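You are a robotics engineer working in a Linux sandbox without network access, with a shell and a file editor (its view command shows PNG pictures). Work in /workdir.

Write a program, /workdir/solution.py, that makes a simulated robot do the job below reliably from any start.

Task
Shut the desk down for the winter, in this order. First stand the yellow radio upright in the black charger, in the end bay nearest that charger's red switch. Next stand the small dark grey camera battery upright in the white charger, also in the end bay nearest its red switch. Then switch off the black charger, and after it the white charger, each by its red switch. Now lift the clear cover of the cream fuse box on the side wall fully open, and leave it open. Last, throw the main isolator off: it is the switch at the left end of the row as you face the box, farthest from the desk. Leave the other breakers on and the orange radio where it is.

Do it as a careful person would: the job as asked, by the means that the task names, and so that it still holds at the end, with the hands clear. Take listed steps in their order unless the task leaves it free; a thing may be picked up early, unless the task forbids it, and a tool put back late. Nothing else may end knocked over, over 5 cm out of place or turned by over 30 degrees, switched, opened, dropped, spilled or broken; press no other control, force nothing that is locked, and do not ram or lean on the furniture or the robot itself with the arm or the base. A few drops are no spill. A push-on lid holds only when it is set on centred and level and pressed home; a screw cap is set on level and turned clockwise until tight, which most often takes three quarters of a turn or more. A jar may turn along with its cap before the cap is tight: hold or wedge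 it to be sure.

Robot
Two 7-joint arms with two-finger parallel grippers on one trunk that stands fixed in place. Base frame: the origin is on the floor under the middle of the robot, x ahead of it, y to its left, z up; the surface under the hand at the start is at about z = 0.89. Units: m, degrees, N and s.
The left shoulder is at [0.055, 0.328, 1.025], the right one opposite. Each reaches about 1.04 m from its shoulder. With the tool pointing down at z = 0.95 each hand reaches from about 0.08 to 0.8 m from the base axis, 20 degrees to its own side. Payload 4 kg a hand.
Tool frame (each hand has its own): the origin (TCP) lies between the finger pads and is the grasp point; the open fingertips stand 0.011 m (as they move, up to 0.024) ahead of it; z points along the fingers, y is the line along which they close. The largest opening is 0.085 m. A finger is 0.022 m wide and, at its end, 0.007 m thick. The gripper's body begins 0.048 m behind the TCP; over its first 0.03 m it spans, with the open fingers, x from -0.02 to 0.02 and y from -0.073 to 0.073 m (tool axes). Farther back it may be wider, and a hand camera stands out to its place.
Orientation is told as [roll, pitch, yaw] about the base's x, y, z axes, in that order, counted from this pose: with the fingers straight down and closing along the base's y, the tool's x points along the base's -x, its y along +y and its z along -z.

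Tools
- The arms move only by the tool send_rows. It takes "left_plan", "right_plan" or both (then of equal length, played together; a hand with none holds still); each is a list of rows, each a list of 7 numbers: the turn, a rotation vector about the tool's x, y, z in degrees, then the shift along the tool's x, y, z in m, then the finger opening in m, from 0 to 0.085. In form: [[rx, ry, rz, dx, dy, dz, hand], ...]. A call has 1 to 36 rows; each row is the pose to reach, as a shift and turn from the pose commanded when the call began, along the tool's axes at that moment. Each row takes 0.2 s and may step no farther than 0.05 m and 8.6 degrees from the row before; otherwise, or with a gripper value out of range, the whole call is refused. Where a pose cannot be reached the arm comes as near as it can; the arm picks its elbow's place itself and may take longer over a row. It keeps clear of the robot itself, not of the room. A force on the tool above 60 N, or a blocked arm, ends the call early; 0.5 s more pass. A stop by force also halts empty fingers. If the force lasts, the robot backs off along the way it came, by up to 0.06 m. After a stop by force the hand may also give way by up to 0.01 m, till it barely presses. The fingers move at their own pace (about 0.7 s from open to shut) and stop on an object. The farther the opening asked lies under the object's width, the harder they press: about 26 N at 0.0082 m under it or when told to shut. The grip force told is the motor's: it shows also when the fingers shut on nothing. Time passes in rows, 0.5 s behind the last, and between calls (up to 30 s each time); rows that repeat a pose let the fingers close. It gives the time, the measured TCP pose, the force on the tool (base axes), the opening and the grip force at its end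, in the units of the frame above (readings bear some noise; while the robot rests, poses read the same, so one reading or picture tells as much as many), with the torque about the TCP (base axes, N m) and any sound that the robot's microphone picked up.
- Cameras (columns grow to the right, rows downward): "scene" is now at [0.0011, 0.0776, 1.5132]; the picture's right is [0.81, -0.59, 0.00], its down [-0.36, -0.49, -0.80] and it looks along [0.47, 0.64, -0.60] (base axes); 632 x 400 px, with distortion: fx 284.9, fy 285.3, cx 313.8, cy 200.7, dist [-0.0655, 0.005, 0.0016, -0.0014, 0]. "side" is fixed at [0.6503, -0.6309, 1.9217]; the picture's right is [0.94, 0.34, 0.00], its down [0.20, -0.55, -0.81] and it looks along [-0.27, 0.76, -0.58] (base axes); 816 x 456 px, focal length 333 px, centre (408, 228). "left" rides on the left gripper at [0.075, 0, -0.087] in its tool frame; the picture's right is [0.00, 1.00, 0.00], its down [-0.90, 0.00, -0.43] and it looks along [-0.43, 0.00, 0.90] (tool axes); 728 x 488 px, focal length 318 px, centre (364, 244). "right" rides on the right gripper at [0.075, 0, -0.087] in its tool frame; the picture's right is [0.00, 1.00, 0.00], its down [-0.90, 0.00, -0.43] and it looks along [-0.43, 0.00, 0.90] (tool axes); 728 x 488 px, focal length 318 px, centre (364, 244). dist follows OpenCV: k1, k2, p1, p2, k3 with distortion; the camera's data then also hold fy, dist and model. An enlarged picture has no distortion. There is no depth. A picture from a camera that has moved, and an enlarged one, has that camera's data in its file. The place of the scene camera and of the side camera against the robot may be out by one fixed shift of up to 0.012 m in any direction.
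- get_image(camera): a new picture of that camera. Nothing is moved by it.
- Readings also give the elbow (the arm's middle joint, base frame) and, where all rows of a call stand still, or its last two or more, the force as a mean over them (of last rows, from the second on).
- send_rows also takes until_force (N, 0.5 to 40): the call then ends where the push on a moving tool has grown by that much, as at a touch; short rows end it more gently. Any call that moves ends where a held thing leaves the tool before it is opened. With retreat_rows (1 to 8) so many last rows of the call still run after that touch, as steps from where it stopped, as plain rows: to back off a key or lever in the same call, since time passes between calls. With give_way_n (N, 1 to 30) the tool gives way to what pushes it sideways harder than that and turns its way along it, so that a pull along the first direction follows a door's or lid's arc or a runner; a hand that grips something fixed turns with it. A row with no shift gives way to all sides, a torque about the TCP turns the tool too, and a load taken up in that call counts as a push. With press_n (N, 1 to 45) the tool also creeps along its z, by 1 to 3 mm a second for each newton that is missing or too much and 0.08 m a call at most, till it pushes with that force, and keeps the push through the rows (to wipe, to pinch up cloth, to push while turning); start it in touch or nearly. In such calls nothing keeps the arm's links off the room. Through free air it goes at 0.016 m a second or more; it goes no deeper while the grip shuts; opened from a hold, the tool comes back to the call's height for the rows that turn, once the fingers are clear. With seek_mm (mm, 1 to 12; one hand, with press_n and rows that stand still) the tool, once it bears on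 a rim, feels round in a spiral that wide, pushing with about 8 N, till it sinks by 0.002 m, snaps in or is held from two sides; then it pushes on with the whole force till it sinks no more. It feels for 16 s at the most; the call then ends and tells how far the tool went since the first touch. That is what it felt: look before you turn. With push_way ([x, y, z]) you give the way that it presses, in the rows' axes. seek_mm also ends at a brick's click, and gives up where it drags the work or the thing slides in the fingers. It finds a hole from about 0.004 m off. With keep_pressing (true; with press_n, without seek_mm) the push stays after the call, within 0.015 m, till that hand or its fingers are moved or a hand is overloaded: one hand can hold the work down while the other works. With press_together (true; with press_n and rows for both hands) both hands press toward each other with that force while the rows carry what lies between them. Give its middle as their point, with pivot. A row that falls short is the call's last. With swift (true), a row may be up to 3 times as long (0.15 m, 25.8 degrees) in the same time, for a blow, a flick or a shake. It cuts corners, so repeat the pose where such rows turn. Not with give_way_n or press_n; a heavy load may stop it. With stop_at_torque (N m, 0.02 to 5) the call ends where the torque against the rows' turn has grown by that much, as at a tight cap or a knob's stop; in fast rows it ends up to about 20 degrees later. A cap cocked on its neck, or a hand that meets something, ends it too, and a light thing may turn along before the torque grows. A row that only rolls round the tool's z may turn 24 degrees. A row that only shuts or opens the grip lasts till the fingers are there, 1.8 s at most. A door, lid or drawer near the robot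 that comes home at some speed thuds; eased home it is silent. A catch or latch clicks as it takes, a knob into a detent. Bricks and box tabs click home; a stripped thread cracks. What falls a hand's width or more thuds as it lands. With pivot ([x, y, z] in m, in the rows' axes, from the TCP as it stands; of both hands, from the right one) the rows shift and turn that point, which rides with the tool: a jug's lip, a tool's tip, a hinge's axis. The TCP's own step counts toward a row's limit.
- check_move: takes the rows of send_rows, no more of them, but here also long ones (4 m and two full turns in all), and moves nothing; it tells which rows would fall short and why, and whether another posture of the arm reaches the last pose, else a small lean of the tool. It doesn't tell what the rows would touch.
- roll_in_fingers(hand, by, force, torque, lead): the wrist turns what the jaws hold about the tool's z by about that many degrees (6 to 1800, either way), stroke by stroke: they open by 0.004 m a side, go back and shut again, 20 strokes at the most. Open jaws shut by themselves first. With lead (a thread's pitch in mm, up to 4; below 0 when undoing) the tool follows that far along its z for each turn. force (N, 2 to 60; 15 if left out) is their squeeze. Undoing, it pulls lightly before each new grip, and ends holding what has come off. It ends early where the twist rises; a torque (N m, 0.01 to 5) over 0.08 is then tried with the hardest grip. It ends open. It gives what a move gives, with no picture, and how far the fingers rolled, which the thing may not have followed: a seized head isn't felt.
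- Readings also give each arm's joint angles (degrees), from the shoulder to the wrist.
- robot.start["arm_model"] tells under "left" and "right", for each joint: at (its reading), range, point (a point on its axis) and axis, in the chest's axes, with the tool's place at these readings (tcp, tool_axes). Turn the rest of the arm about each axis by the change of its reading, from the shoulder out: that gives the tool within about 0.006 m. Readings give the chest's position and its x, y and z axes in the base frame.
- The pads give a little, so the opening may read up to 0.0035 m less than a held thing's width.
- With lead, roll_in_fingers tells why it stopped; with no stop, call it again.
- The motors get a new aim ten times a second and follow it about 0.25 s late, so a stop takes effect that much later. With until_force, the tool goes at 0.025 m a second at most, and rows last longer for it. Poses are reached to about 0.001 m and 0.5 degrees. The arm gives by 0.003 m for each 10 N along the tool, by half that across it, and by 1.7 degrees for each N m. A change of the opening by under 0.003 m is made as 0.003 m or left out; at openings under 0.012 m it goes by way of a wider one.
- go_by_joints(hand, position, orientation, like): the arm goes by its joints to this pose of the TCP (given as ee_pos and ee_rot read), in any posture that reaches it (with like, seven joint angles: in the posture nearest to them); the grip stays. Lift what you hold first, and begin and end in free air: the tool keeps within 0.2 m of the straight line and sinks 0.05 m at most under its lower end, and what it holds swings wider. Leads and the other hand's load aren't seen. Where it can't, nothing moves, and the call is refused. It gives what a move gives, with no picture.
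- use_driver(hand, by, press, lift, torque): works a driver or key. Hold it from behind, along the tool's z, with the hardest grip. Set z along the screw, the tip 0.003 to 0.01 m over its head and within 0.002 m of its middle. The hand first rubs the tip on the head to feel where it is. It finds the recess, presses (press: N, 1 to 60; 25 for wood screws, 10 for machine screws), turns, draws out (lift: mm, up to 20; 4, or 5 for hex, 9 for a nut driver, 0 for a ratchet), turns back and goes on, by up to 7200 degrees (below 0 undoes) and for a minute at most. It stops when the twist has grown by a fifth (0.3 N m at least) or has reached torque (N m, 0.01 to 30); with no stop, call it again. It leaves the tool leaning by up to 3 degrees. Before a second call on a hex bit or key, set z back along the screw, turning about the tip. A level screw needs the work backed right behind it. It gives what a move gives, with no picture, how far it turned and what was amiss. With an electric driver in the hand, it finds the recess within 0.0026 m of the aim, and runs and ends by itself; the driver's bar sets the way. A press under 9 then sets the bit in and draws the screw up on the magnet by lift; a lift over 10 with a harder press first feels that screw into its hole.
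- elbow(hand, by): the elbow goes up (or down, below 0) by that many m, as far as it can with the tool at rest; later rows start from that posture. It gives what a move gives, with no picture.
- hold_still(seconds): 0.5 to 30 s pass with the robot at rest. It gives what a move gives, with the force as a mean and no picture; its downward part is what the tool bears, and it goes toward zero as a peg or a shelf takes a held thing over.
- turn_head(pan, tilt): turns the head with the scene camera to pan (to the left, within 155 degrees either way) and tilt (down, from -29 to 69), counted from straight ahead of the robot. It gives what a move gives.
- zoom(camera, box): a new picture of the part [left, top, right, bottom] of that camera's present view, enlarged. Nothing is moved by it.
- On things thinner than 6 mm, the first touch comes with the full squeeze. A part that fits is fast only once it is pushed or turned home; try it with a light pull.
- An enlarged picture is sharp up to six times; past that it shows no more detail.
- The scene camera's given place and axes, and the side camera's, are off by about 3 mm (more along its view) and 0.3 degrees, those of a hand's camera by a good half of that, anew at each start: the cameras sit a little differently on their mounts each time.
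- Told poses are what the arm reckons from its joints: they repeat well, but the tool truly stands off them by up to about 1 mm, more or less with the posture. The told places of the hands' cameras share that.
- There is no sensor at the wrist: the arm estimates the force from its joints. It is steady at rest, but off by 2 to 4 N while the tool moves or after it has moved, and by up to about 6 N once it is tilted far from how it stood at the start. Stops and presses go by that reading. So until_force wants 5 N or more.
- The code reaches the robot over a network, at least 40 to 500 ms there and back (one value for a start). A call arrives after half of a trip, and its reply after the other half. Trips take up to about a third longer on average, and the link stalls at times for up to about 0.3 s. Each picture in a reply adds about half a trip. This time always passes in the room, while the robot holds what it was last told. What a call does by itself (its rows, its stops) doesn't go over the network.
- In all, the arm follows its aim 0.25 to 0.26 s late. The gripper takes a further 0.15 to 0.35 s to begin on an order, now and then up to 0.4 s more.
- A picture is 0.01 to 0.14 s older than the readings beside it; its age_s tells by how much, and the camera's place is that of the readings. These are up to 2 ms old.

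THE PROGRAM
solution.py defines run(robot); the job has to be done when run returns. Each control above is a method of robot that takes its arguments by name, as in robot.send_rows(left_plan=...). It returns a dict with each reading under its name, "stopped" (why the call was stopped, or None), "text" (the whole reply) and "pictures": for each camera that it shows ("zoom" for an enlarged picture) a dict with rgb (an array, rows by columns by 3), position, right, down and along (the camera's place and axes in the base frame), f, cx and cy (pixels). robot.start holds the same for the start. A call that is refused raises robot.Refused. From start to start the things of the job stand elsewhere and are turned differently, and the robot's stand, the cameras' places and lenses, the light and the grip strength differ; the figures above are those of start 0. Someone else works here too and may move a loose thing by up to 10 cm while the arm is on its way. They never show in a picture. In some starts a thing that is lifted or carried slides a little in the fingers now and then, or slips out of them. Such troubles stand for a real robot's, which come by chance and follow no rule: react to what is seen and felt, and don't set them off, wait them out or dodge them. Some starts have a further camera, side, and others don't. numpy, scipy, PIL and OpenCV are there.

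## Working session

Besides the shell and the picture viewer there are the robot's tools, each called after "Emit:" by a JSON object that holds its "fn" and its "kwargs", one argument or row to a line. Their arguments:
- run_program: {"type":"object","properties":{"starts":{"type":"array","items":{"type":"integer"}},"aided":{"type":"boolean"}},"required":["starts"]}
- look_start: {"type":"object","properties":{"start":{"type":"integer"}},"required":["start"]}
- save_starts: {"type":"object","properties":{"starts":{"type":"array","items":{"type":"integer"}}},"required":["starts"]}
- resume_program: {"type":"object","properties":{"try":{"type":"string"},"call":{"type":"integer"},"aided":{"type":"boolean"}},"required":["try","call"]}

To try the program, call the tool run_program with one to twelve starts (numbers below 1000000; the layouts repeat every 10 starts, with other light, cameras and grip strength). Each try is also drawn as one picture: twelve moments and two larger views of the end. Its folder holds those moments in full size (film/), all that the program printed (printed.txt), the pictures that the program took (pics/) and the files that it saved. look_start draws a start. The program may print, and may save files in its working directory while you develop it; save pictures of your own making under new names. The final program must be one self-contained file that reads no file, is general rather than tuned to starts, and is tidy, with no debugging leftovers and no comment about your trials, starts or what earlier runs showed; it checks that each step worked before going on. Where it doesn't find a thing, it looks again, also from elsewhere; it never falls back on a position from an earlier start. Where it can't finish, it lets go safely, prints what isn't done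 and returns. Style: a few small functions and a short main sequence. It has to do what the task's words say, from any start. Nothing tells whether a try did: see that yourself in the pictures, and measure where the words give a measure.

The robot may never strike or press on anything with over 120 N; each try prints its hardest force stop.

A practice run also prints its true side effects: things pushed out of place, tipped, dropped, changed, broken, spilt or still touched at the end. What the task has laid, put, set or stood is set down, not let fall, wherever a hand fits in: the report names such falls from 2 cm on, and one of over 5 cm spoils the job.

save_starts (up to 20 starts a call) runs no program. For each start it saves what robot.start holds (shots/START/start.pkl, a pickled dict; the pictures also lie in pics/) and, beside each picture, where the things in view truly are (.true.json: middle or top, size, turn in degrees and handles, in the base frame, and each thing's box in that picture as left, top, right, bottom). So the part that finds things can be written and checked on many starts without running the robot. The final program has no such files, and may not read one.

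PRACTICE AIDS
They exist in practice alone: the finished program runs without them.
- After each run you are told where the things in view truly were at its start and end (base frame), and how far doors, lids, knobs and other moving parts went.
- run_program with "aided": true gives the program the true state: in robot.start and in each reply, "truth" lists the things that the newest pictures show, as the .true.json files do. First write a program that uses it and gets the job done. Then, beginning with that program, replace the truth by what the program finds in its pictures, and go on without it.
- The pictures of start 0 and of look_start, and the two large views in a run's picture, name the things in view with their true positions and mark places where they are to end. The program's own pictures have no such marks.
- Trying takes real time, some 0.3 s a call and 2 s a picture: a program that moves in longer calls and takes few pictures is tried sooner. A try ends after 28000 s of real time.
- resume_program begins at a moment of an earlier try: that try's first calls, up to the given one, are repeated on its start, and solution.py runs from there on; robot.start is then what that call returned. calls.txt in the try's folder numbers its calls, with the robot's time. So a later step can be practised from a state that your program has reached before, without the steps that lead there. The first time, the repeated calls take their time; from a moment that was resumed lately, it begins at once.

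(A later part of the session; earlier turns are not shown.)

```bash
cd /workdir; cat > summ.py <<'EOF'
import pickle,json,numpy as np,sys
for i in map(int,sys.argv[1:]):
    s=pickle.load(open(f'shots/{i}/start.pkl','rb'))
    t=json.load(open(f'shots/{i}/pics/000_scene.true.json'))['things']
    print('---',i,s['left_ee_pos'],s['left_ee_rot'],s['head pan, tilt'],list(s['pictures']),s['pictures']['left']['f'],s['pictures']['scene']['f'], s['left_joint angles'])
    for o in t:
        n=o['name']
        if any(k in n for k in['radio','battery','fuse']):
            print('   ',n,{k:v for k,v in o.items() if k in('centre','top','yaw','size','pivot','axis','now')})
EOF
python3 summ.py 0 1 2 3 4 5 6 7 8 9 10 11
```

```text
--- 0 [0.3737, 0.3357, 1.1296] [-0.1, -0.1, 0.0] [53.7, 37.1] ['scene', 'right', 'left', 'side'] 318.1 284.9 [-106.6, -14.6, -83.4, 89.8, -14.6, 91.9, -157.1]
    beach radio {'centre': [0.435, 0.308, 0.982], 'size': [0.056, 0.034, 0.184], 'yaw': -131.0}
    radio charger slot four {'top': [0.698, 0.443, 0.915], 'size': [0.061, 0.039], 'yaw': -90.0}
    camera battery {'centre': [0.278, 0.19, 0.911], 'size': [0.034, 0.013, 0.042], 'yaw': 109.0}
    camera battery charger slot four {'top': [0.698, 0.077, 0.915], 'size': [0.039, 0.018], 'yaw': -90.0}
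    radio charger switch {'centre': [0.639, 0.42, 0.922], 'axis': [0.0, 1.0, 0.0], 'pivot': [0.634, 0.42, 0.912], 'now': 50.0}
    camera battery charger switch {'centre': [0.639, 0.066, 0.922], 'axis': [0.0, 1.0, 0.0], 'pivot': [0.634, 0.066, 0.912], 'now': 50.0}
    fuse box cover {'centre': [0.1, 0.825, 1.407], 'axis': [-1.0, 0.0, 0.0], 'pivot': [0.1, 0.863, 1.473], 'now': -0.0}
    fuse box main breaker {'centre': [-0.016, 0.841, 1.431], 'axis': [-1.0, 0.0, 0.0], 'pivot': [-0.016, 0.857, 1.422], 'now': 28.0}
    beach radio {'centre': [0.478, 0.52, 0.982], 'size': [0.056, 0.034, 0.184], 'yaw': -95.0}
--- 1 [0.374, 0.3359, 1.129] [0.0, 0.0, 0.2] [-6.0, 26.5] ['scene', 'right', 'left', 'side'] 318.1 292.5 [109.0, -33.2, 66.6, 92.8, 30.7, 100.1, 139.5]
    beach radio {'centre': [0.677, -0.077, 0.982], 'size': [0.056, 0.034, 0.184], 'yaw': -16.0}
    radio charger slot four {'top': [0.948, -0.393, 0.915], 'size': [0.061, 0.039], 'yaw': -135.0}
    camera battery {'centre': [0.635, -0.236, 0.911], 'size': [0.034, 0.013, 0.042], 'yaw': -87.0}
    camera battery charger slot four {'top': [0.689, -0.651, 0.915], 'size': [0.039, 0.018], 'yaw': -135.0}
    fuse box cover {'centre': [0.796, 0.301, 1.407], 'axis': [-0.71, 0.71, 0.0], 'pivot': [0.822, 0.327, 1.473], 'now': -0.0}
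    fuse box main breaker {'centre': [0.725, 0.394, 1.431], 'axis': [-0.71, 0.71, 0.0], 'pivot': [0.736, 0.405, 1.422], 'now': 28.0}
--- 2 [0.1636, 0.6558, 1.1296] [0.0, 0.0, 0.0] [51.9, 27.0] ['scene', 'right', 'left', 'side'] 318.1 357.6 [-96.9, 5.0, -27.0, 86.6, 2.3, 89.0, -110.0]
    beach radio {'centre': [0.567, 0.442, 0.982], 'size': [0.056, 0.034, 0.184], 'yaw': 97.0}
    radio charger slot four {'top': [0.798, 0.543, 0.915], 'size': [0.061, 0.039], 'yaw': -90.0}
    camera battery {'centre': [0.619, 0.168, 0.911], 'size': [0.034, 0.013, 0.042], 'yaw': -167.0}
    camera battery charger slot four {'top': [0.798, 0.177, 0.915], 'size': [0.039, 0.018], 'yaw': -90.0}
    radio charger switch {'centre': [0.739, 0.52, 0.922], 'axis': [0.0, 1.0, 0.0], 'pivot': [0.734, 0.52, 0.912], 'now': 50.0}
    camera battery charger switch {'centre': [0.739, 0.166, 0.922], 'axis': [0.0, 1.0, 0.0], 'pivot': [0.734, 0.166, 0.912], 'now': 50.0}
    fuse box cover {'centre': [0.2, 0.925, 1.407], 'axis': [-1.0, 0.0, 0.0], 'pivot': [0.2, 0.963, 1.473], 'now': -0.0}
    fuse box main breaker {'centre': [0.084, 0.941, 1.431], 'axis': [-1.0, 0.0, 0.0], 'pivot': [0.084, 0.957, 1.422], 'now': 28.0}
--- 3 [0.3737, 0.3354, 1.1289] [0.0, 0.0, 0.0] [-6.5, 28.9] ['scene', 'right', 'left', 'side'] 318.1 349.1 [109.1, -33.3, 66.6, 92.8, 30.8, 100.2, 139.5]
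    beach radio {'centre': [0.614, -0.432, 0.982], 'size': [0.056, 0.034, 0.184], 'yaw': -87.0}
    radio charger slot four {'top': [0.877, -0.464, 0.915], 'size': [0.061, 0.039], 'yaw': -135.0}
    camera battery {'centre': [0.471, -0.389, 0.911], 'size': [0.034, 0.013, 0.042], 'yaw': -53.0}
    camera battery charger slot four {'top': [0.619, -0.722, 0.915], 'size': [0.039, 0.018], 'yaw': -135.0}
    radio charger switch {'centre': [0.819, -0.437, 0.922], 'axis': [0.71, 0.71, 0.0], 'pivot': [0.816, -0.434, 0.912], 'now': 50.0}
    camera battery charger switch {'centre': [0.569, -0.688, 0.922], 'axis': [0.71, 0.71, 0.0], 'pivot': [0.566, -0.684, 0.912], 'now': 50.0}
    fuse box cover {'centre': [0.725, 0.23, 1.407], 'axis': [-0.71, 0.71, 0.0], 'pivot': [0.752, 0.257, 1.473], 'now': -0.0}
    fuse box main breaker {'centre': [0.654, 0.323, 1.431], 'axis': [-0.71, 0.71, 0.0], 'pivot': [0.665, 0.334, 1.422], 'now': 28.0}
    fuse box lights breaker {'centre': [0.676, 0.308, 1.429], 'axis': [-0.71, 0.71, 0.0], 'pivot': [0.684, 0.316, 1.422], 'now': 28.0}
    fuse box sockets breaker {'centre': [0.688, 0.295, 1.429], 'axis': [-0.71, 0.71, 0.0], 'pivot': [0.697, 0.303, 1.422], 'now': 28.0}
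    beach radio {'centre': [0.776, -0.253, 0.982], 'size': [0.056, 0.034, 0.184], 'yaw': -140.0}
--- 4 [0.3735, 0.3356, 1.1293] [0.0, 0.0, 0.0] [52.7, 29.8] ['scene', 'right', 'left', 'side'] 318.1 305.6 [-106.6, -14.6, -83.4, 89.8, -14.6, 91.9, -157.1]
    beach radio {'centre': [0.467, 0.261, 0.982], 'size': [0.056, 0.034, 0.184], 'yaw': -116.0}
    radio charger slot four {'top': [0.698, 0.443, 0.915], 'size': [0.061, 0.039], 'yaw': -90.0}
    camera battery {'centre': [0.517, 0.3, 0.911], 'size': [0.034, 0.013, 0.042], 'yaw': -92.0}
    camera battery charger slot four {'top': [0.698, 0.077, 0.915], 'size': [0.039, 0.018], 'yaw': -90.0}
    radio charger switch {'centre': [0.639, 0.42, 0.922], 'axis': [0.0, 1.0, 0.0], 'pivot': [0.634, 0.42, 0.912], 'now': 50.0}
    camera battery charger switch {'centre': [0.639, 0.066, 0.922], 'axis': [0.0, 1.0, 0.0], 'pivot': [0.634, 0.066, 0.912], 'now': 50.0}
    fuse box cover {'centre': [0.1, 0.825, 1.407], 'axis': [-1.0, 0.0, 0.0], 'pivot': [0.1, 0.863, 1.473], 'now': -0.0}
    fuse box main breaker {'centre': [-0.016, 0.841, 1.431], 'axis': [-1.0, 0.0, 0.0], 'pivot': [-0.016, 0.857, 1.422], 'now': 28.0}
    beach radio {'centre': [0.478, 0.52, 0.982], 'size': [0.056, 0.034, 0.184], 'yaw': -95.0}
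--- 5 [0.3734, 0.3363, 1.1296] [-0.2, -0.2, 0.1] [49.7, 24.7] ['scene', 'right', 'left', 'side'] 318.1 330.4 [-106.4, -14.4, -83.2, 89.9, -14.6, 91.8, -157.1]
    beach radio {'centre': [0.489, 0.436, 0.982], 'size': [0.056, 0.034, 0.184], 'yaw': 157.0}
    radio charger slot four {'top': [0.798, 0.543, 0.915], 'size': [0.061, 0.039], 'yaw': -90.0}
    camera battery {'centre': [0.536, 0.33, 0.911], 'size': [0.034, 0.013, 0.042], 'yaw': -166.0}
    camera battery charger slot four {'top': [0.798, 0.177, 0.915], 'size': [0.039, 0.018], 'yaw': -90.0}
    radio charger switch {'centre': [0.739, 0.52, 0.922], 'axis': [0.0, 1.0, 0.0], 'pivot': [0.734, 0.52, 0.912], 'now': 50.0}
    camera battery charger switch {'centre': [0.739, 0.166, 0.922], 'axis': [0.0, 1.0, 0.0], 'pivot': [0.734, 0.166, 0.912], 'now': 50.0}
    fuse box cover {'centre': [0.2, 0.925, 1.407], 'axis': [-1.0, 0.0, 0.0], 'pivot': [0.2, 0.963, 1.473], 'now': -0.0}
    fuse box main breaker {'centre': [0.084, 0.941, 1.431], 'axis': [-1.0, 0.0, 0.0], 'pivot': [0.084, 0.957, 1.422], 'now': 28.0}
--- 6 [0.3738, 0.3357, 1.1293] [0.0, 0.0, 0.1] [-6.1, 29.0] ['scene', 'right', 'left', 'side'] 318.1 292.1 [109.0, -33.3, 66.5, 92.8, 30.8, 100.2, 139.5]
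    beach radio {'centre': [0.486, -0.301, 0.982], 'size': [0.056, 0.034, 0.184], 'yaw': -159.0}
    radio charger slot four {'top': [0.877, -0.464, 0.915], 'size': [0.061, 0.039], 'yaw': -135.0}
    camera battery {'centre': [0.621, -0.279, 0.911], 'size': [0.034, 0.013, 0.042], 'yaw': 80.0}
    camera battery charger slot four {'top': [0.619, -0.722, 0.915], 'size': [0.039, 0.018], 'yaw': -135.0}
    radio charger switch {'centre': [0.819, -0.437, 0.922], 'axis': [0.71, 0.71, 0.0], 'pivot': [0.816, -0.434, 0.912], 'now': 50.0}
    camera battery charger switch {'centre': [0.569, -0.688, 0.922], 'axis': [0.71, 0.71, 0.0], 'pivot': [0.566, -0.684, 0.912], 'now': 50.0}
    fuse box cover {'centre': [0.725, 0.23, 1.407], 'axis': [-0.71, 0.71, 0.0], 'pivot': [0.752, 0.257, 1.473], 'now': -0.0}
    fuse box main breaker {'centre': [0.654, 0.323, 1.431], 'axis': [-0.71, 0.71, 0.0], 'pivot': [0.665, 0.334, 1.422], 'now': 28.0}
    fuse box lights breaker {'centre': [0.676, 0.308, 1.429], 'axis': [-0.71, 0.71, 0.0], 'pivot': [0.684, 0.316, 1.422], 'now': 28.0}
    fuse box sockets breaker {'centre': [0.688, 0.295, 1.429], 'axis': [-0.71, 0.71, 0.0], 'pivot': [0.697, 0.303, 1.422], 'now': 28.0}
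    beach radio {'centre': [0.776, -0.253, 0.982], 'size': [0.056, 0.034, 0.184], 'yaw': -140.0}
--- 7 [0.3744, 0.3354, 1.1289] [-0.1, -0.1, 0.1] [-5.9, 29.4] ['scene', 'right', 'left', 'side'] 318.1 335.8 [109.1, -33.3, 66.6, 92.9, 30.8, 100.1, 139.4]
    beach radio {'centre': [0.54, -0.271, 0.982], 'size': [0.056, 0.034, 0.184], 'yaw': 83.0}
    radio charger slot four {'top': [0.877, -0.464, 0.915], 'size': [0.061, 0.039], 'yaw': -135.0}
    camera battery {'centre': [0.479, -0.433, 0.911], 'size': [0.034, 0.013, 0.042], 'yaw': -62.0}
    camera battery charger slot four {'top': [0.619, -0.722, 0.915], 'size': [0.039, 0.018], 'yaw': -135.0}
    radio charger switch {'centre': [0.819, -0.437, 0.922], 'axis': [0.71, 0.71, 0.0], 'pivot': [0.816, -0.434, 0.912], 'now': 50.0}
    camera battery charger switch {'centre': [0.569, -0.688, 0.922], 'axis': [0.71, 0.71, 0.0], 'pivot': [0.566, -0.684, 0.912], 'now': 50.0}
    fuse box cover {'centre': [0.725, 0.23, 1.407], 'axis': [-0.71, 0.71, 0.0], 'pivot': [0.752, 0.257, 1.473], 'now': -0.0}
    fuse box main breaker {'centre': [0.654, 0.323, 1.431], 'axis': [-0.71, 0.71, 0.0], 'pivot': [0.665, 0.334, 1.422], 'now': 28.0}
    fuse box lights breaker {'centre': [0.676, 0.308, 1.429], 'axis': [-0.71, 0.71, 0.0], 'pivot': [0.684, 0.316, 1.422], 'now': 28.0}
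    fuse box sockets breaker {'centre': [0.688, 0.295, 1.429], 'axis': [-0.71, 0.71, 0.0], 'pivot': [0.697, 0.303, 1.422], 'now': 28.0}
    beach radio {'centre': [0.776, -0.253, 0.982], 'size': [0.056, 0.034, 0.184], 'yaw': -140.0}
--- 8 [0.374, 0.3354, 1.1295] [-0.1, -0.1, 0.0] [53.6, 28.6] ['scene', 'right', 'left', 'side'] 318.1 282.1 [-106.6, -14.6, -83.4, 89.8, -14.6, 91.8, -157.1]
    beach radio {'centre': [0.405, 0.372, 0.982], 'size': [0.056, 0.034, 0.184], 'yaw': 161.0}
    radio charger slot four {'top': [0.698, 0.543, 0.915], 'size': [0.061, 0.039], 'yaw': -90.0}
    camera battery {'centre': [0.564, 0.22, 0.911], 'size': [0.034, 0.013, 0.042], 'yaw': -159.0}
    camera battery charger slot four {'top': [0.698, 0.177, 0.915], 'size': [0.039, 0.018], 'yaw': -90.0}
    camera battery charger switch {'centre': [0.639, 0.166, 0.922], 'axis': [0.0, 1.0, 0.0], 'pivot': [0.634, 0.166, 0.912], 'now': 50.0}
    fuse box cover {'centre': [0.1, 0.925, 1.407], 'axis': [-1.0, 0.0, 0.0], 'pivot': [0.1, 0.963, 1.473], 'now': -0.0}
    fuse box main breaker {'centre': [-0.016, 0.941, 1.431], 'axis': [-1.0, 0.0, 0.0], 'pivot': [-0.016, 0.957, 1.422], 'now': 28.0}
--- 9 [0.3736, 0.335, 1.1293] [0.0, 0.0, 0.1] [-3.2, 30.3] ['scene', 'right', 'left', 'side'] 318.1 307.1 [109.1, -33.1, 66.7, 92.8, 30.6, 100.1, 139.5]
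    beach radio {'centre': [0.622, -0.229, 0.982], 'size': [0.056, 0.034, 0.184], 'yaw': 44.0}
    radio charger slot four {'top': [0.877, -0.464, 0.915], 'size': [0.061, 0.039], 'yaw': -135.0}
    camera battery {'centre': [0.414, -0.57, 0.911], 'size': [0.034, 0.013, 0.042], 'yaw': 130.0}
    camera battery charger slot four {'top': [0.619, -0.722, 0.915], 'size': [0.039, 0.018], 'yaw': -135.0}
    radio charger switch {'centre': [0.819, -0.437, 0.922], 'axis': [0.71, 0.71, 0.0], 'pivot': [0.816, -0.434, 0.912], 'now': 50.0}
    camera battery charger switch {'centre': [0.569, -0.688, 0.922], 'axis': [0.71, 0.71, 0.0], 'pivot': [0.566, -0.684, 0.912], 'now': 50.0}
    fuse box cover {'centre': [0.725, 0.23, 1.407], 'axis': [-0.71, 0.71, 0.0], 'pivot': [0.752, 0.257, 1.473], 'now': -0.0}
    fuse box main breaker {'centre': [0.654, 0.323, 1.431], 'axis': [-0.71, 0.71, 0.0], 'pivot': [0.665, 0.334, 1.422], 'now': 28.0}
    fuse box lights breaker {'centre': [0.676, 0.308, 1.429], 'axis': [-0.71, 0.71, 0.0], 'pivot': [0.684, 0.316, 1.422], 'now': 28.0}
    fuse box sockets breaker {'centre': [0.688, 0.295, 1.429], 'axis': [-0.71, 0.71, 0.0], 'pivot': [0.697, 0.303, 1.422], 'now': 28.0}
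    beach radio {'centre': [0.776, -0.253, 0.982], 'size': [0.056, 0.034, 0.184], 'yaw': -140.0}
--- 10 [0.374, 0.3353, 1.129] [-0.1, -0.1, 0.0] [54.7, 35.2] ['scene', 'right', 'left', 'side'] 318.1 302.6 [-106.5, -14.6, -83.4, 89.9, -14.6, 91.7, -157.1]
    beach radio {'centre': [0.435, 0.308, 0.982], 'size': [0.056, 0.034, 0.184], 'yaw': -131.0}
    radio charger slot four {'top': [0.698, 0.443, 0.915], 'size': [0.061, 0.039], 'yaw': -90.0}
    camera battery {'centre': [0.278, 0.19, 0.911], 'size': [0.034, 0.013, 0.042], 'yaw': 109.0}
    camera battery charger slot four {'top': [0.698, 0.077, 0.915], 'size': [0.039, 0.018], 'yaw': -90.0}
    radio charger switch {'centre': [0.639, 0.42, 0.922], 'axis': [0.0, 1.0, 0.0], 'pivot': [0.634, 0.42, 0.912], 'now': 50.0}
    camera battery charger switch {'centre': [0.639, 0.066, 0.922], 'axis': [0.0, 1.0, 0.0], 'pivot': [0.634, 0.066, 0.912], 'now': 50.0}
    fuse box cover {'centre': [0.1, 0.825, 1.407], 'axis': [-1.0, 0.0, 0.0], 'pivot': [0.1, 0.863, 1.473], 'now': -0.0}
    fuse box main breaker {'centre': [-0.016, 0.841, 1.431], 'axis': [-1.0, 0.0, 0.0], 'pivot': [-0.016, 0.857, 1.422], 'now': 28.0}
    beach radio {'centre': [0.478, 0.52, 0.982], 'size': [0.056, 0.034, 0.184], 'yaw': -95.0}
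--- 11 [0.3741, 0.3357, 1.1294] [-0.1, 0.0, 0.1] [-2.1, 23.7] ['scene', 'right', 'left', 'side'] 318.1 298.2 [109.1, -33.2, 66.7, 92.7, 30.7, 100.1, 139.5]
    beach radio {'centre': [0.677, -0.077, 0.982], 'size': [0.056, 0.034, 0.184], 'yaw': -16.0}
    radio charger slot four {'top': [0.948, -0.393, 0.915], 'size': [0.061, 0.039], 'yaw': -135.0}
    camera battery {'centre': [0.635, -0.236, 0.911], 'size': [0.034, 0.013, 0.042], 'yaw': -87.0}
    camera battery charger slot four {'top': [0.689, -0.651, 0.915], 'size': [0.039, 0.018], 'yaw': -135.0}
    radio charger switch {'centre': [0.89, -0.367, 0.922], 'axis': [0.71, 0.71, 0.0], 'pivot': [0.887, -0.363, 0.912], 'now': 50.0}
    camera battery charger switch {'centre': [0.64, -0.617, 0.922], 'axis': [0.71, 0.71, 0.0], 'pivot': [0.636, -0.614, 0.912], 'now': 50.0}
    fuse box cover {'centre': [0.796, 0.301, 1.407], 'axis': [-0.71, 0.71, 0.0], 'pivot': [0.822, 0.327, 1.473], 'now': -0.0}
    fuse box main breaker {'centre': [0.725, 0.394, 1.431], 'axis': [-0.71, 0.71, 0.0], 'pivot': [0.736, 0.405, 1.422], 'now': 28.0}
```

```bash
cd /workdir; mkdir -p v; cat > mont.py <<'EOF'
import sys,cv2,numpy as np
out=sys.argv[1]; cols=int(sys.argv[2]); sc=float(sys.argv[3])
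ims=[cv2.imread(f) for f in sys.argv[4:]]
h=max(i.shape[0] for i in ims); w=max(i.shape[1] for i in ims)
rows=(len(ims)+cols-1)//cols
M=np.zeros((rows*h,cols*w,3),np.uint8)
for k,i in enumerate(ims):
    M[k//cols*h:k//cols*h+i.shape[0],k%cols*w:k%cols*w+i.shape[1]]=i
cv2.imwrite(out,cv2.resize(M,None,fx=sc,fy=sc,interpolation=cv2.INTER_AREA if sc<1 else cv2.INTER_CUBIC))
EOF
python3 mont.py v/a.png 3 0.8 shots/{1,2,3,4,5,6,7,8,9}/pics/000_left.png; python3 mont.py v/b.png 3 0.9 shots/{1,2,3,4,5,6,7,8,9}/pics/000_scene.png; python3 -c "import cv2,scipy,numpy;print(cv2.__version__,scipy.__version__,numpy.__version__)"
```

```text
4.12.0 1.16.1 2.3.5
```

View /workdir/v/a.png

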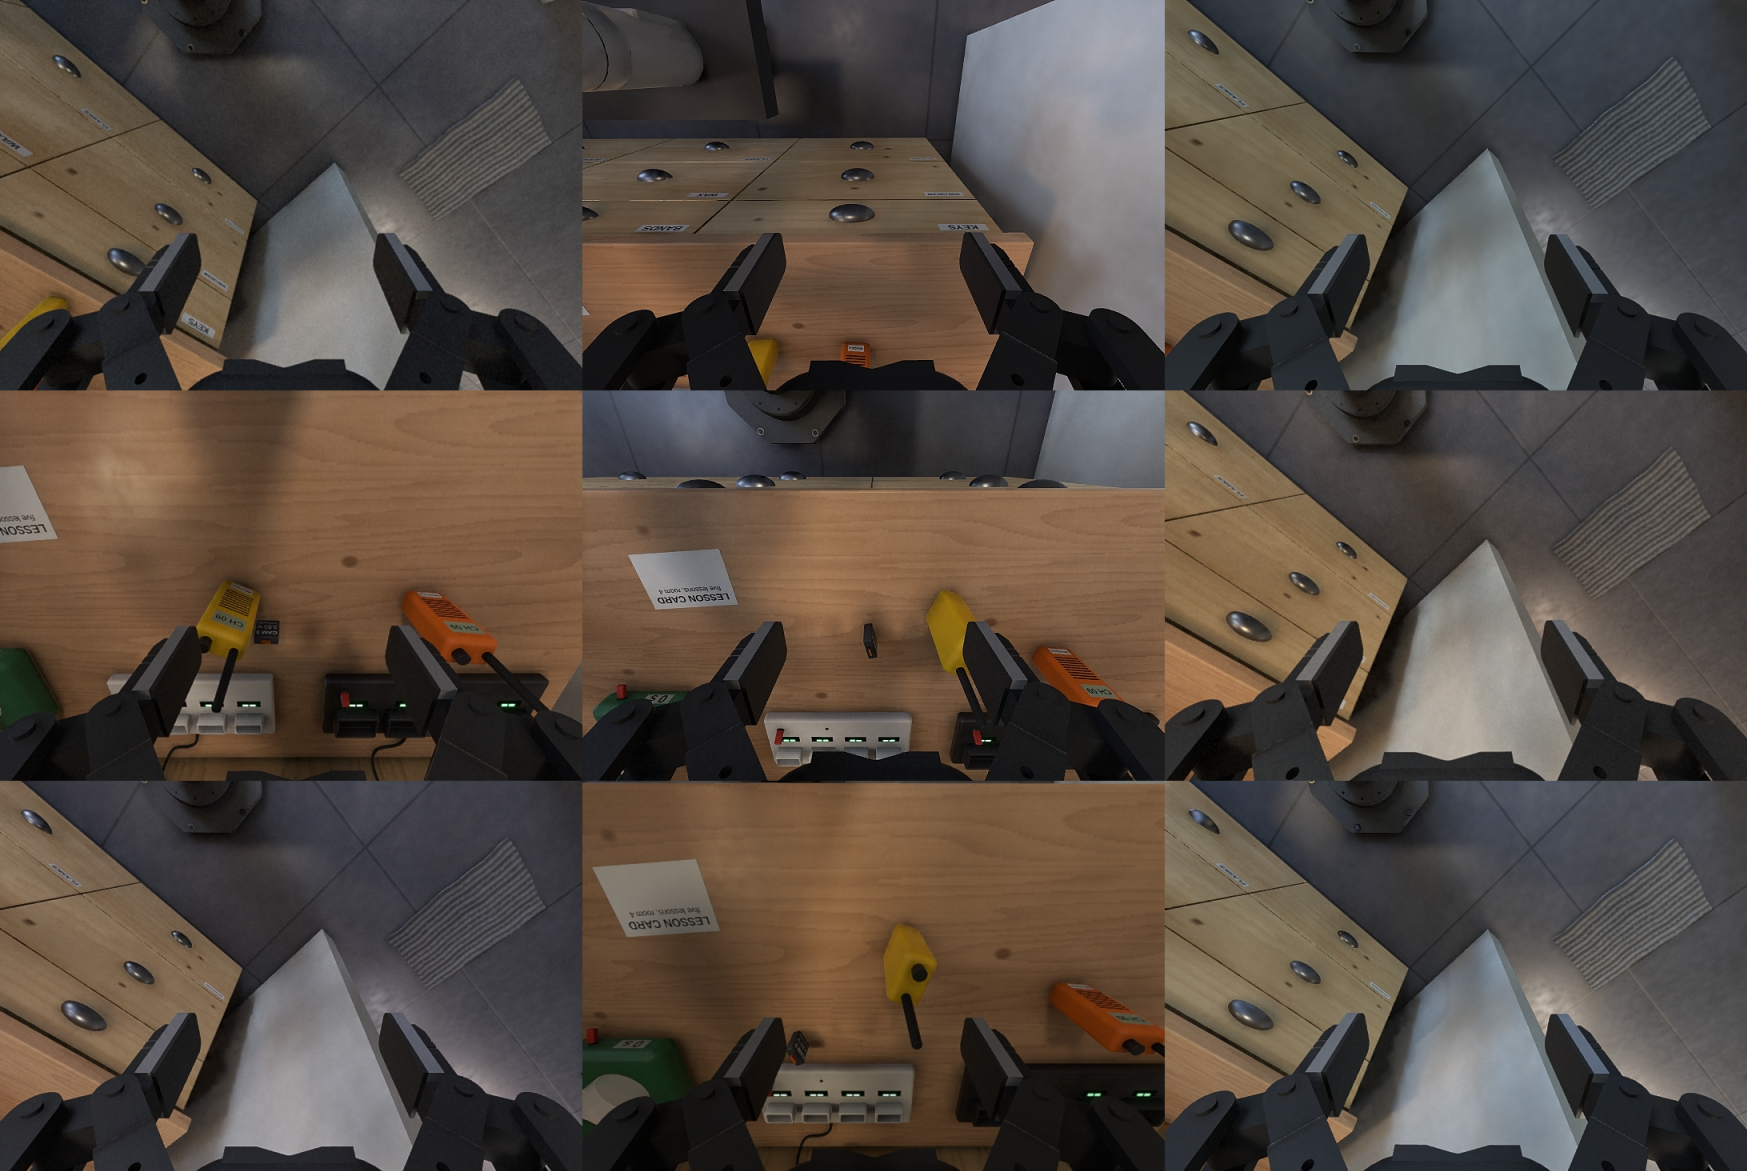

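View /workdir/v/b.png

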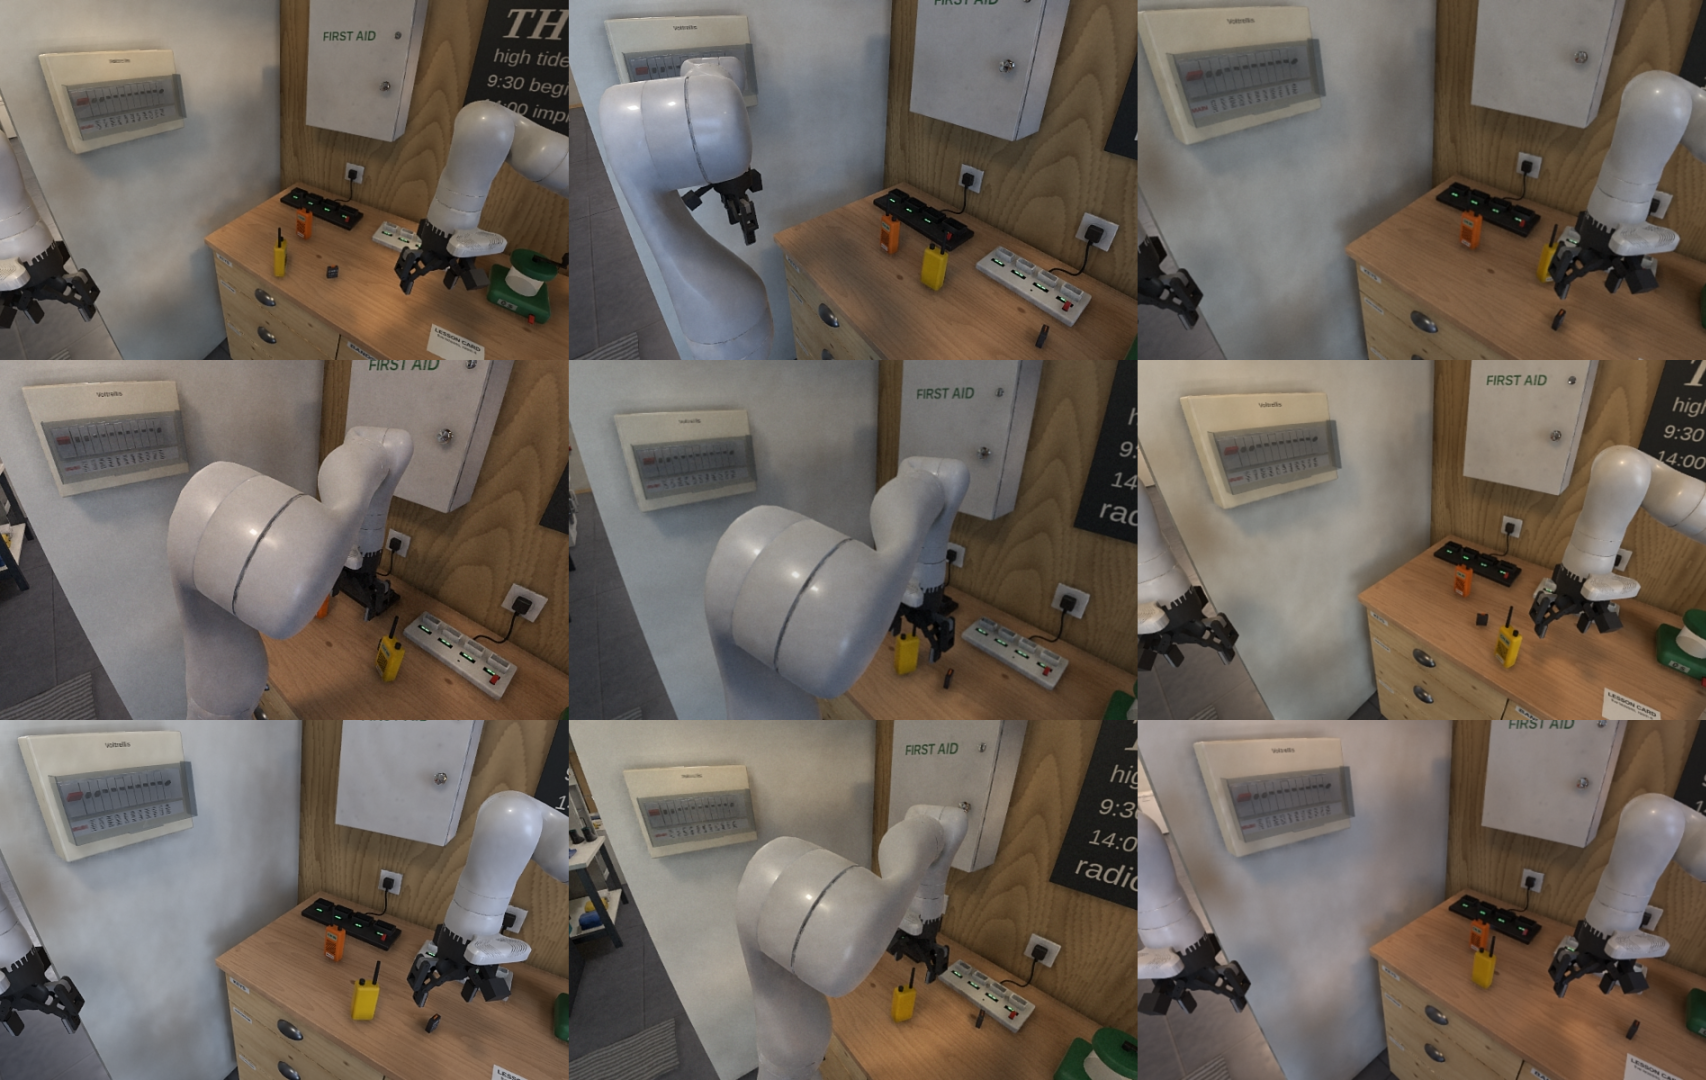

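```bash
cd /workdir; mkdir -p dev; cat > dev/base.py <<'EOF'
import numpy as np, cv2, pickle
from scipy.spatial.transform import Rotation as Rot
R0=np.diag([-1.,1,-1]); CAM=np.array([0.075,0,-0.087])
def rot_of(rpy): return Rot.from_euler('xyz',rpy,degrees=True).as_matrix()@R0
def rpy_of(R): return Rot.from_matrix(R@R0).as_euler('xyz',degrees=True)
def tool(az,tilt,flip=False):
    R=Rot.from_euler('yz',[-tilt,az],degrees=True).as_matrix()@R0
    return R@np.diag([-1.,-1,1]) if flip else R
class Bot:
    def __init__(s,robot): s.r=robot; s.st=dict(robot.start); s.w={'left':.085,'right':.085}
    def up(s,rep): s.st.update(rep); return rep
    def pose(s,h): return np.array(s.st[h+'_ee_pos']),rot_of(s.st[h+'_ee_rot'])
    def show(s,h,tag=''):
        print(tag,h,s.st[h+'_ee_pos'],s.st[h+'_ee_rot'],'q',s.st[h+'_joint angles'],'F',s.st[h+'_contact_force'],'w',s.st[h+'_gripper_width'],s.st[h+'_grip_force'],s.st['stopped'])
    def move(s,h,p,R=None,w=None,step=0.04,turn=7,**kw):
        if w is not None: s.w[h]=w
        while True:
            p0,Ra=s.pose(h)
            if R is None: R=Ra
            rv=Rot.from_matrix(Ra.T@R).as_rotvec(degrees=True); d=Ra.T@(np.array(p)-p0)
            n=int(max(1,np.ceil(np.linalg.norm(d)/step),np.ceil(np.linalg.norm(rv)/turn)))
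            rows=[[*map(float,rv*k/n),*map(float,d*k/n),s.w[h]] for k in range(1,min(n,36)+1)]
            rep=s.up(s.r.send_rows(**{h+'_plan':rows},**kw))
            if n<=36 or rep['stopped']: return rep
    def look(s,h,target,dist,az,tilt,flip=False,ang=12):
        R=tool(az,tilt,flip); a=np.radians(ang)
        d=R@np.array([-np.sin(a),0,np.cos(a)])
        s.move(h,np.array(target)-d*dist-R@CAM,R); s.show(h,'look')
    def zoom_at(s,cam,pic,X,size):
        d=np.array(X)-pic['position']; z=d@pic['along']
        u=pic['cx']+pic['f']*(d@pic['right'])/z; v=pic['cy']+pic['f']*(d@pic['down'])/z
        H,W=pic['rgb'].shape[:2]; r=pic['f']*size/z/2
        return s.r.zoom(camera=cam,box=[int(max(0,u-r)),int(max(0,v-r*H/W)),int(min(W,u+r)),int(min(H,v+r*H/W))])
    def snap(s,h,X=None,size=.12):
        pic=s.r.get_image(camera=h)['pictures'][h]
        if X is not None: s.zoom_at(h,pic,X,size)
        return pic
EOF
cat dev/base.py > solution.py; cat >> solution.py <<'EOF'
def run(robot):
    b=Bot(robot); h='left'
    r=b.move(h,[0.3737,0.3357,1.2]); print(r['text']); print(r.keys(), r['pictures'].keys())
    for X,s in(([0.435,0.308,0.98],.3),([0.278,0.19,0.911],.1)):
        b.snap(h,X,s)
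    b.move(h,[0.5,0.40,1.2])
    b.look(h,[0.67,0.46,0.92],0.27,0,0); b.snap(h,[0.67,0.46,0.92],.18)
    b.look(h,[0.67,0.46,0.92],0.27,0,15); b.snap(h,[0.67,0.46,0.92],.18)
    b.look(h,[0.67,0.10,0.92],0.27,0,5); b.snap(h,[0.67,0.1,0.92],.14)
    b.look(h,[0.67,0.10,0.92],0.2,-20,35); b.snap(h,[0.67,0.1,0.92],.14)
    b.look(h,[0.67,0.08,0.92],0.2,-70,35); b.snap(h,[0.67,0.08,0.92],.14)
    r=robot.turn_head(pan=0,tilt=30); print(r['text'])
    b.move(h,[0.45,0.2,1.2],tool(0,0))
    b.move(h,[0.45,0.1,1.2],tool(0,0))
    r=robot.turn_head(pan=85,tilt=8); pic=robot.get_image(camera='scene')['pictures']['scene']
    r=b.zoom_at('scene',pic,[0.1,0.83,1.41],.45); print(r['text'])
    b.zoom_at('scene',pic,[0.0,0.83,1.41],.2)
    print(robot.check_move(left_plan=[[0,0,0,-0.6,0,0,0.085]])['text'])
    b.move(h,[0.3,0.5,1.3],tool(60,40))
    b.move(h,[0.15,0.65,1.35],tool(90,80)); b.show(h); b.snap(h,[0.1,0.83,1.41],.3)
    robot.get_image(camera='side')
EOF
```

```text
(no output)
```

Emit:
{"fn": "run_program", "kwargs": {
  "starts": [0],
  "aided": true
}}

```text
start 0: the program ran to its end; ended at 29 s after 34 calls; force stops 0; side effects: none; picture: runs/002_start0/film.png
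truly, at the start (base frame, m): beach radio middle [0.435, 0.308, 0.982], turned -131.0 degrees; radio charger slot four top [0.698, 0.443, 0.915], turned -90.0 degrees; camera battery middle [0.278, 0.19, 0.911], turned 109.0 degrees; camera battery charger slot four top [0.698, 0.077, 0.915], turned -90.0 degrees; radio charger switch middle [0.639, 0.42, 0.922], turned to 50.0 degrees (shut 0.0, open 50.0); camera battery charger switch middle [0.639, 0.066, 0.922], turned to 50.0 degrees (shut 0.0, open 50.0); fuse box cover middle [0.1, 0.825, 1.407], turned to -0.0 degrees (shut 0.0, open 100.0); fuse box main breaker middle [-0.016, 0.841, 1.431], turned to 28.0 degrees (shut -28.0, open 28.0); rubber stamp middle [0.388, -0.25, 0.929], turned -90.0 degrees; small pot for sun cream middle [0.488, -0.38, 0.923], turned 61.0 degrees; beach radio middle [0.478, 0.52, 0.982], turned -95.0 degrees; lantern crank middle [0.628, -0.194, 1.061], turned to 0.0 degrees (shut 0.0, open 360.0); brass token middle [0.412, -0.52, 0.895], turned -91.0 degrees; brass token middle [0.449, -0.52, 0.895], turned -88.0 degrees; lantern switch middle [0.543, -0.185, 0.911], turned to -0.0 degrees (shut 0.0, open 50.0); brass token middle [0.485, -0.52, 0.895], turned -94.0 degrees
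truly, at the end (base frame, m): beach radio middle [0.435, 0.308, 0.982], turned -131.0 degrees; radio charger slot four top [0.698, 0.443, 0.915], turned -90.0 degrees; camera battery middle [0.278, 0.19, 0.911], turned 109.0 degrees; camera battery charger slot four top [0.698, 0.077, 0.915], turned -90.0 degrees; camera battery charger switch middle [0.639, 0.066, 0.922], turned to 50.0 degrees (shut 0.0, open 50.0); fuse box cover middle [0.1, 0.825, 1.407], turned to -0.0 degrees (shut 0.0, open 100.0); fuse box main breaker middle [-0.016, 0.841, 1.431], turned to 28.0 degrees (shut -28.0, open 28.0); fuse box oven breaker middle [0.19, 0.846, 1.429], turned to 28.0 degrees (shut -28.0, open 28.0); rubber stamp middle [0.388, -0.25, 0.929], turned -90.0 degrees; small pot for sun cream middle [0.488, -0.38, 0.923], turned 61.0 degrees; fuse box sockets breaker middle [0.028, 0.846, 1.429], turned to 28.0 degrees (shut -28.0, open 28.0); fuse box lights breaker middle [0.01, 0.846, 1.429], turned to 28.0 degrees (shut -28.0, open 28.0); lantern crank middle [0.628, -0.194, 1.061], turned to 0.0 degrees (shut 0.0, open 360.0); brass token middle [0.412, -0.52, 0.895], turned -91.0 degrees; brass token middle [0.449, -0.52, 0.895], turned -88.0 degrees; lantern switch middle [0.543, -0.185, 0.911], turned to -0.0 degrees (shut 0.0, open 50.0)
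truly, parts that move: radio charger switch turns from 0 (shut) to 50 (open) degrees: 50 at the start, 50 to 50 on the way, 50 at the end; camera battery charger switch turns from 0 (shut) to 50 (open) degrees: 50 at the start, 50 to 50 on the way, 50 at the end; fuse box cover turns from 0 (shut) to 100 (open) degrees: -0 at the start, -0 to -0 on the way, -0 at the end; fuse box main breaker turns from -28 (shut) to 28 (open) degrees: 28 at the start, 28 to 28 on the way, 28 at the end; lantern crank turns from 0 (shut) to 360 (open) degrees: 0 at the start, 0 to 0 on the way, 0 at the end; lantern switch turns from 0 (shut) to 50 (open) degrees: -0 at the start, -0 to -0 on the way, -0 at the end; sun cream pump slides from 0 (shut) to 18 (open) mm: -0 at the start, -0 to -0 on the way, -0 at the end; fuse box sockets breaker turns from -28 (shut) to 28 (open) degrees: 28 at the start, 28 to 28 on the way, 28 at the end
 -0.173, 1.413]
left joints allow a turn about the tool's z of: [340.0, -40.0]
chest position: [-0.0001, -0.0002, 1.0248]
chest axes: [[1.0, 0.0, 0.0], [0.0, 1.0, 0.0], [0.0, 0.0, 1.0]]
head pan, tilt: [53.7, 37.1]
dict_keys(['stopped', 'text', 'clock', 'left_ee_pos', 'left_ee_rot', 'left_contact_force', 'left_moment', 'left_gripper_width', 'left_grip_force', 'left_joint angles', 'left_elbow', 'right_ee_pos', 'right_ee_rot', 'right_contact_force', 'right_moment', 'right_gripper_width', 'right_grip_force', 'right_joint angles', 'right_elbow', "left joints allow a turn about the tool's z of", 'chest position', 'chest axes', 'head pan, tilt', 'truth', 'pictures']) dict_keys([])
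look left [0.615, 0.436, 1.1364] [0.1, -0.1, 0.0] q [-175.6, -47.6, -105.0, 32.5, -53.7, 117.6, -148.5] F [1.8, -0.4, 1.3] w 0.0852 0.0 None
look left [0.6421, 0.4606, 1.0967] [-0.2, -15.4, -0.1] q [-165.7, -44.3, -101.0, 59.5, -56.3, 93.7, -135.2] F [0.4, 3.7, 1.3] w 0.0852 0.1 None
look left [0.6686, 0.1572, 1.0961] [0.0, -6.7, 0.1] q [-149.2, -59.2, -75.4, 30.3, -85.6, 116.8, -175.4] F [-1.1, 3.9, 0.8] w 0.0852 0.0 None
look left [0.6371, 0.1117, 1.0279] [0.4, -34.9, -20.4] q [-117.2, -63.2, -72.7, 92.1, -90.4, 84.3, -124.8] F [-1.0, 6.0, 2.0] w 0.0852 0.1 None
look left [0.6579, 0.1128, 1.029] [0.0, -35.2, -69.8] q [-143.0, -56.4, -95.2, 70.9, -91.7, 103.3, -82.0] F [0.2, 2.0, -0.8] w 0.0852 0.0 None
clock: 16.8
left_ee_pos: [0.6577, 0.1128, 1.0282]
left_ee_rot: [0.0, -35.2, -69.7]
left_contact_force: [-1.0, 1.8, -0.1]
left_moment: [-0.07, -0.03, -0.02]
left_gripper_width: 0.0852
left_grip_force: 0.0
left_joint angles: [-142.9, -56.5, -95.1, 71.0, -91.7, 103.2, -82.1]
left_elbow: [0.335, 0.1068, 1.2519]
right_ee_pos: [0.3743, -0.335, 1.1292]
right_ee_rot: [0.0, -0.1, 0.1]
right_contact_force: [0.0, 2.8, 0.1]
right_moment: [-0.24, 0.05, 0.02]
right_gripper_width: 0.0852
right_grip_force: 0.1
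right_joint angles: [-109.7, -22.0, -76.3, 89.9, -21.5, 95.1, -147.6]
right_elbow: [0.1049, -0.1731, 1.4128]
chest position: [-0.0001, -0.0002, 1.0248]
chest axes: [[1.0, 0.0, 0.0], [0.0, 1.0, 0.0], [0.0, 0.0, 1.0]]
head pan, tilt: [0.0, 30.0]
3.58 times; it has an f, cx and cy of its own
left hand would fall short: row 1 (row 1: joint 6, 7 at its end (1 is at the shoulder); short by 0.589 m and 0.0 degrees; no clear posture reaches the last pose from here)
 left [0.1501, 0.6507, 1.3505] [1.6, -79.9, 88.0] q [-122.7, -48.7, -17.1, 117.4, -44.5, 34.1, -150.2] F [-1.1, 0.5, 4.5] w 0.0852 0.0 None
```

```bash
cd /workdir/runs/002_start0; ls . pics film; cat calls.txt | cut -c1-150; head -c 600 printed.txt; cat pics/*zoom.json | head -c 700
```

```text
.:
calls.txt
film
film.png
pics
printed.txt
solution.py

film:
00_0s.png
01_5s.png
02_5s.png
03_10s.png
04_17s.png
05_17s.png
06_23s.png
07_23s.png
08_23s.png
09_29s.png
10_29s.png
11_29s.png

pics:
000_left.json
000_left.png
000_right.json
000_right.png
000_scene.json
000_scene.png
000_side.json
000_side.png
002_left.json
002_left.png
003_zoom.json
003_zoom.png
004_left.json
004_left.png
005_zoom.json
005_zoom.png
008_left.json
008_left.png
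009_zoom.json
009_zoom.png
012_left.json
012_left.png
013_zoom.json
013_zoom.png
016_left.json
016_left.png
017_zoom.json
017_zoom.png
019_left.json
019_left.png
020_zoom.json
020_zoom.png
022_left.json
022_left.png
023_zoom.json
023_zoom.png
030_scene.json
030_scene.png
031_zoom.json
031_zoom.png
032_zoom.json
032_zoom.png
037_left.json
037_left.png
038_zoom.json
038_zoom.png
039_side.json
039_side.png
1 1.0 s send_rows
2 1.1 s get_image
3 1.2 s zoom
4 1.4 s get_image
5 1.5 s zoom
6 3.2 s send_rows
7 4.9 s send_rows
8 5.0 s get_image
9 5.1 s zoom
10 6.5 s send_rows
11 6.6 s get_image
12 6.8 s zoom
13 10.4 s send_rows
14 10.5 s get_image
15 10.6 s zoom
16 12.4 s send_rows
17 12.4 s get_image
18 12.6 s zoom
19 14.8 s send_rows
20 14.9 s get_image
21 15.0 s zoom
22 16.8 s turn_head
23 19.8 s send_rows
24 21.0 s send_rows
25 23.1 s turn_head
26 23.1 s get_image
27 23.3 s zoom
28 23.4 s zoom
29 23.6 s check_move
30 26.4 s send_rows
31 28.6 s send_rows
32 28.7 s get_image
33 28.8 s zoom
34 29.0 s get_image
clock: 1.0
left_ee_pos: [0.3738, 0.3356, 1.2007]
left_ee_rot: [0.0, -0.2, 0.0]
left_contact_force: [0.5, 0.9, 0.0]
left_moment: [-0.01, 0.2, 0.15]
left_gripper_width: 0.0852
left_grip_force: 0.0
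left_joint angles: [-111.2, -13.6, -85.7, 76.0, -14.1, 104.4, -158.0]
left_elbow: [0.087, 0.228, 1.4318]
right_ee_pos: [0.3743, -0.3349, 1.1292]
right_ee_rot: [0.0, -0.1, 0.1]
right_contact_force: [-0.2, 0.0, 0.0]
right_moment: [0.01, -0.06, -0.05]
right_gripper_width: 0.0852
right_grip_force: 0.1
right_joint angles: [-109.7, -22.0, -76.3, 89.9, -21.5, 95.1, -147.6]
right_elbow: [0.1049, -0.173, 1.413]{"position": [0.2986, 0.3356, 1.2874], "right": [0.0019, 1.0, -0.0015], "down": [0.9017, -0.0011, 0.4323], "along": [0.4323, -0.0021, -0.9017], "f": 815.4, "cx": 430.6, "cy": 269.6, "age_s": 0.031}{"position": [0.2986, 0.3357, 1.2874], "right": [0.0014, 1.0, -0.0016], "down": [0.902, -0.0006, 0.4317], "along": [0.4317, -0.002, -0.902], "f": 2388.2, "cx": 1415.1, "cy": 1554.1, "age_s": 0.022}{"position": [0.5399, 0.4357, 1.2239], "right": [0.0021, 1.0, 0.0006], "down": [0.9015, -0.0022, 0.4328], "along": [0.4328, -0.0004, -0.9015], "f": 1330.9, "cx": 267.8, "cy": 302.6, "age_s": 0.016}{"position": [0.547, 0.4598, 1.1611], "right": [0.0044, 1.0, -0.0026], "down": [0.7562, -0.0017, 0.6543], "al
```

```bash
cd /workdir; P=runs/002_start0/pics; python3 mont.py v/a.png 2 1 $P/003_zoom.png $P/005_zoom.png $P/008_left.png $P/009_zoom.png $P/012_left.png $P/013_zoom.png;  python3 mont.py v/b.png 2 1 $P/016_left.png $P/017_zoom.png $P/019_left.png $P/020_zoom.png $P/022_left.png $P/023_zoom.png; python3 mont.py v/c.png 2 1 $P/030_scene.png $P/031_zoom.png $P/032_zoom.png $P/037_left.png $P/038_zoom.png $P/039_side.png; python3 -c "
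import cv2,glob
for f in sorted(glob.glob('$P/*zoom.png')): print(f,cv2.imread(f).shape)"
```

```text
runs/002_start0/pics/003_zoom.png (488, 728, 3)
runs/002_start0/pics/005_zoom.png (488, 728, 3)
runs/002_start0/pics/009_zoom.png (488, 728, 3)
runs/002_start0/pics/013_zoom.png (488, 728, 3)
runs/002_start0/pics/017_zoom.png (488, 728, 3)
runs/002_start0/pics/020_zoom.png (488, 728, 3)
runs/002_start0/pics/023_zoom.png (488, 728, 3)
runs/002_start0/pics/031_zoom.png (396, 632, 3)
runs/002_start0/pics/032_zoom.png (396, 632, 3)
runs/002_start0/pics/038_zoom.png (488, 728, 3)
```

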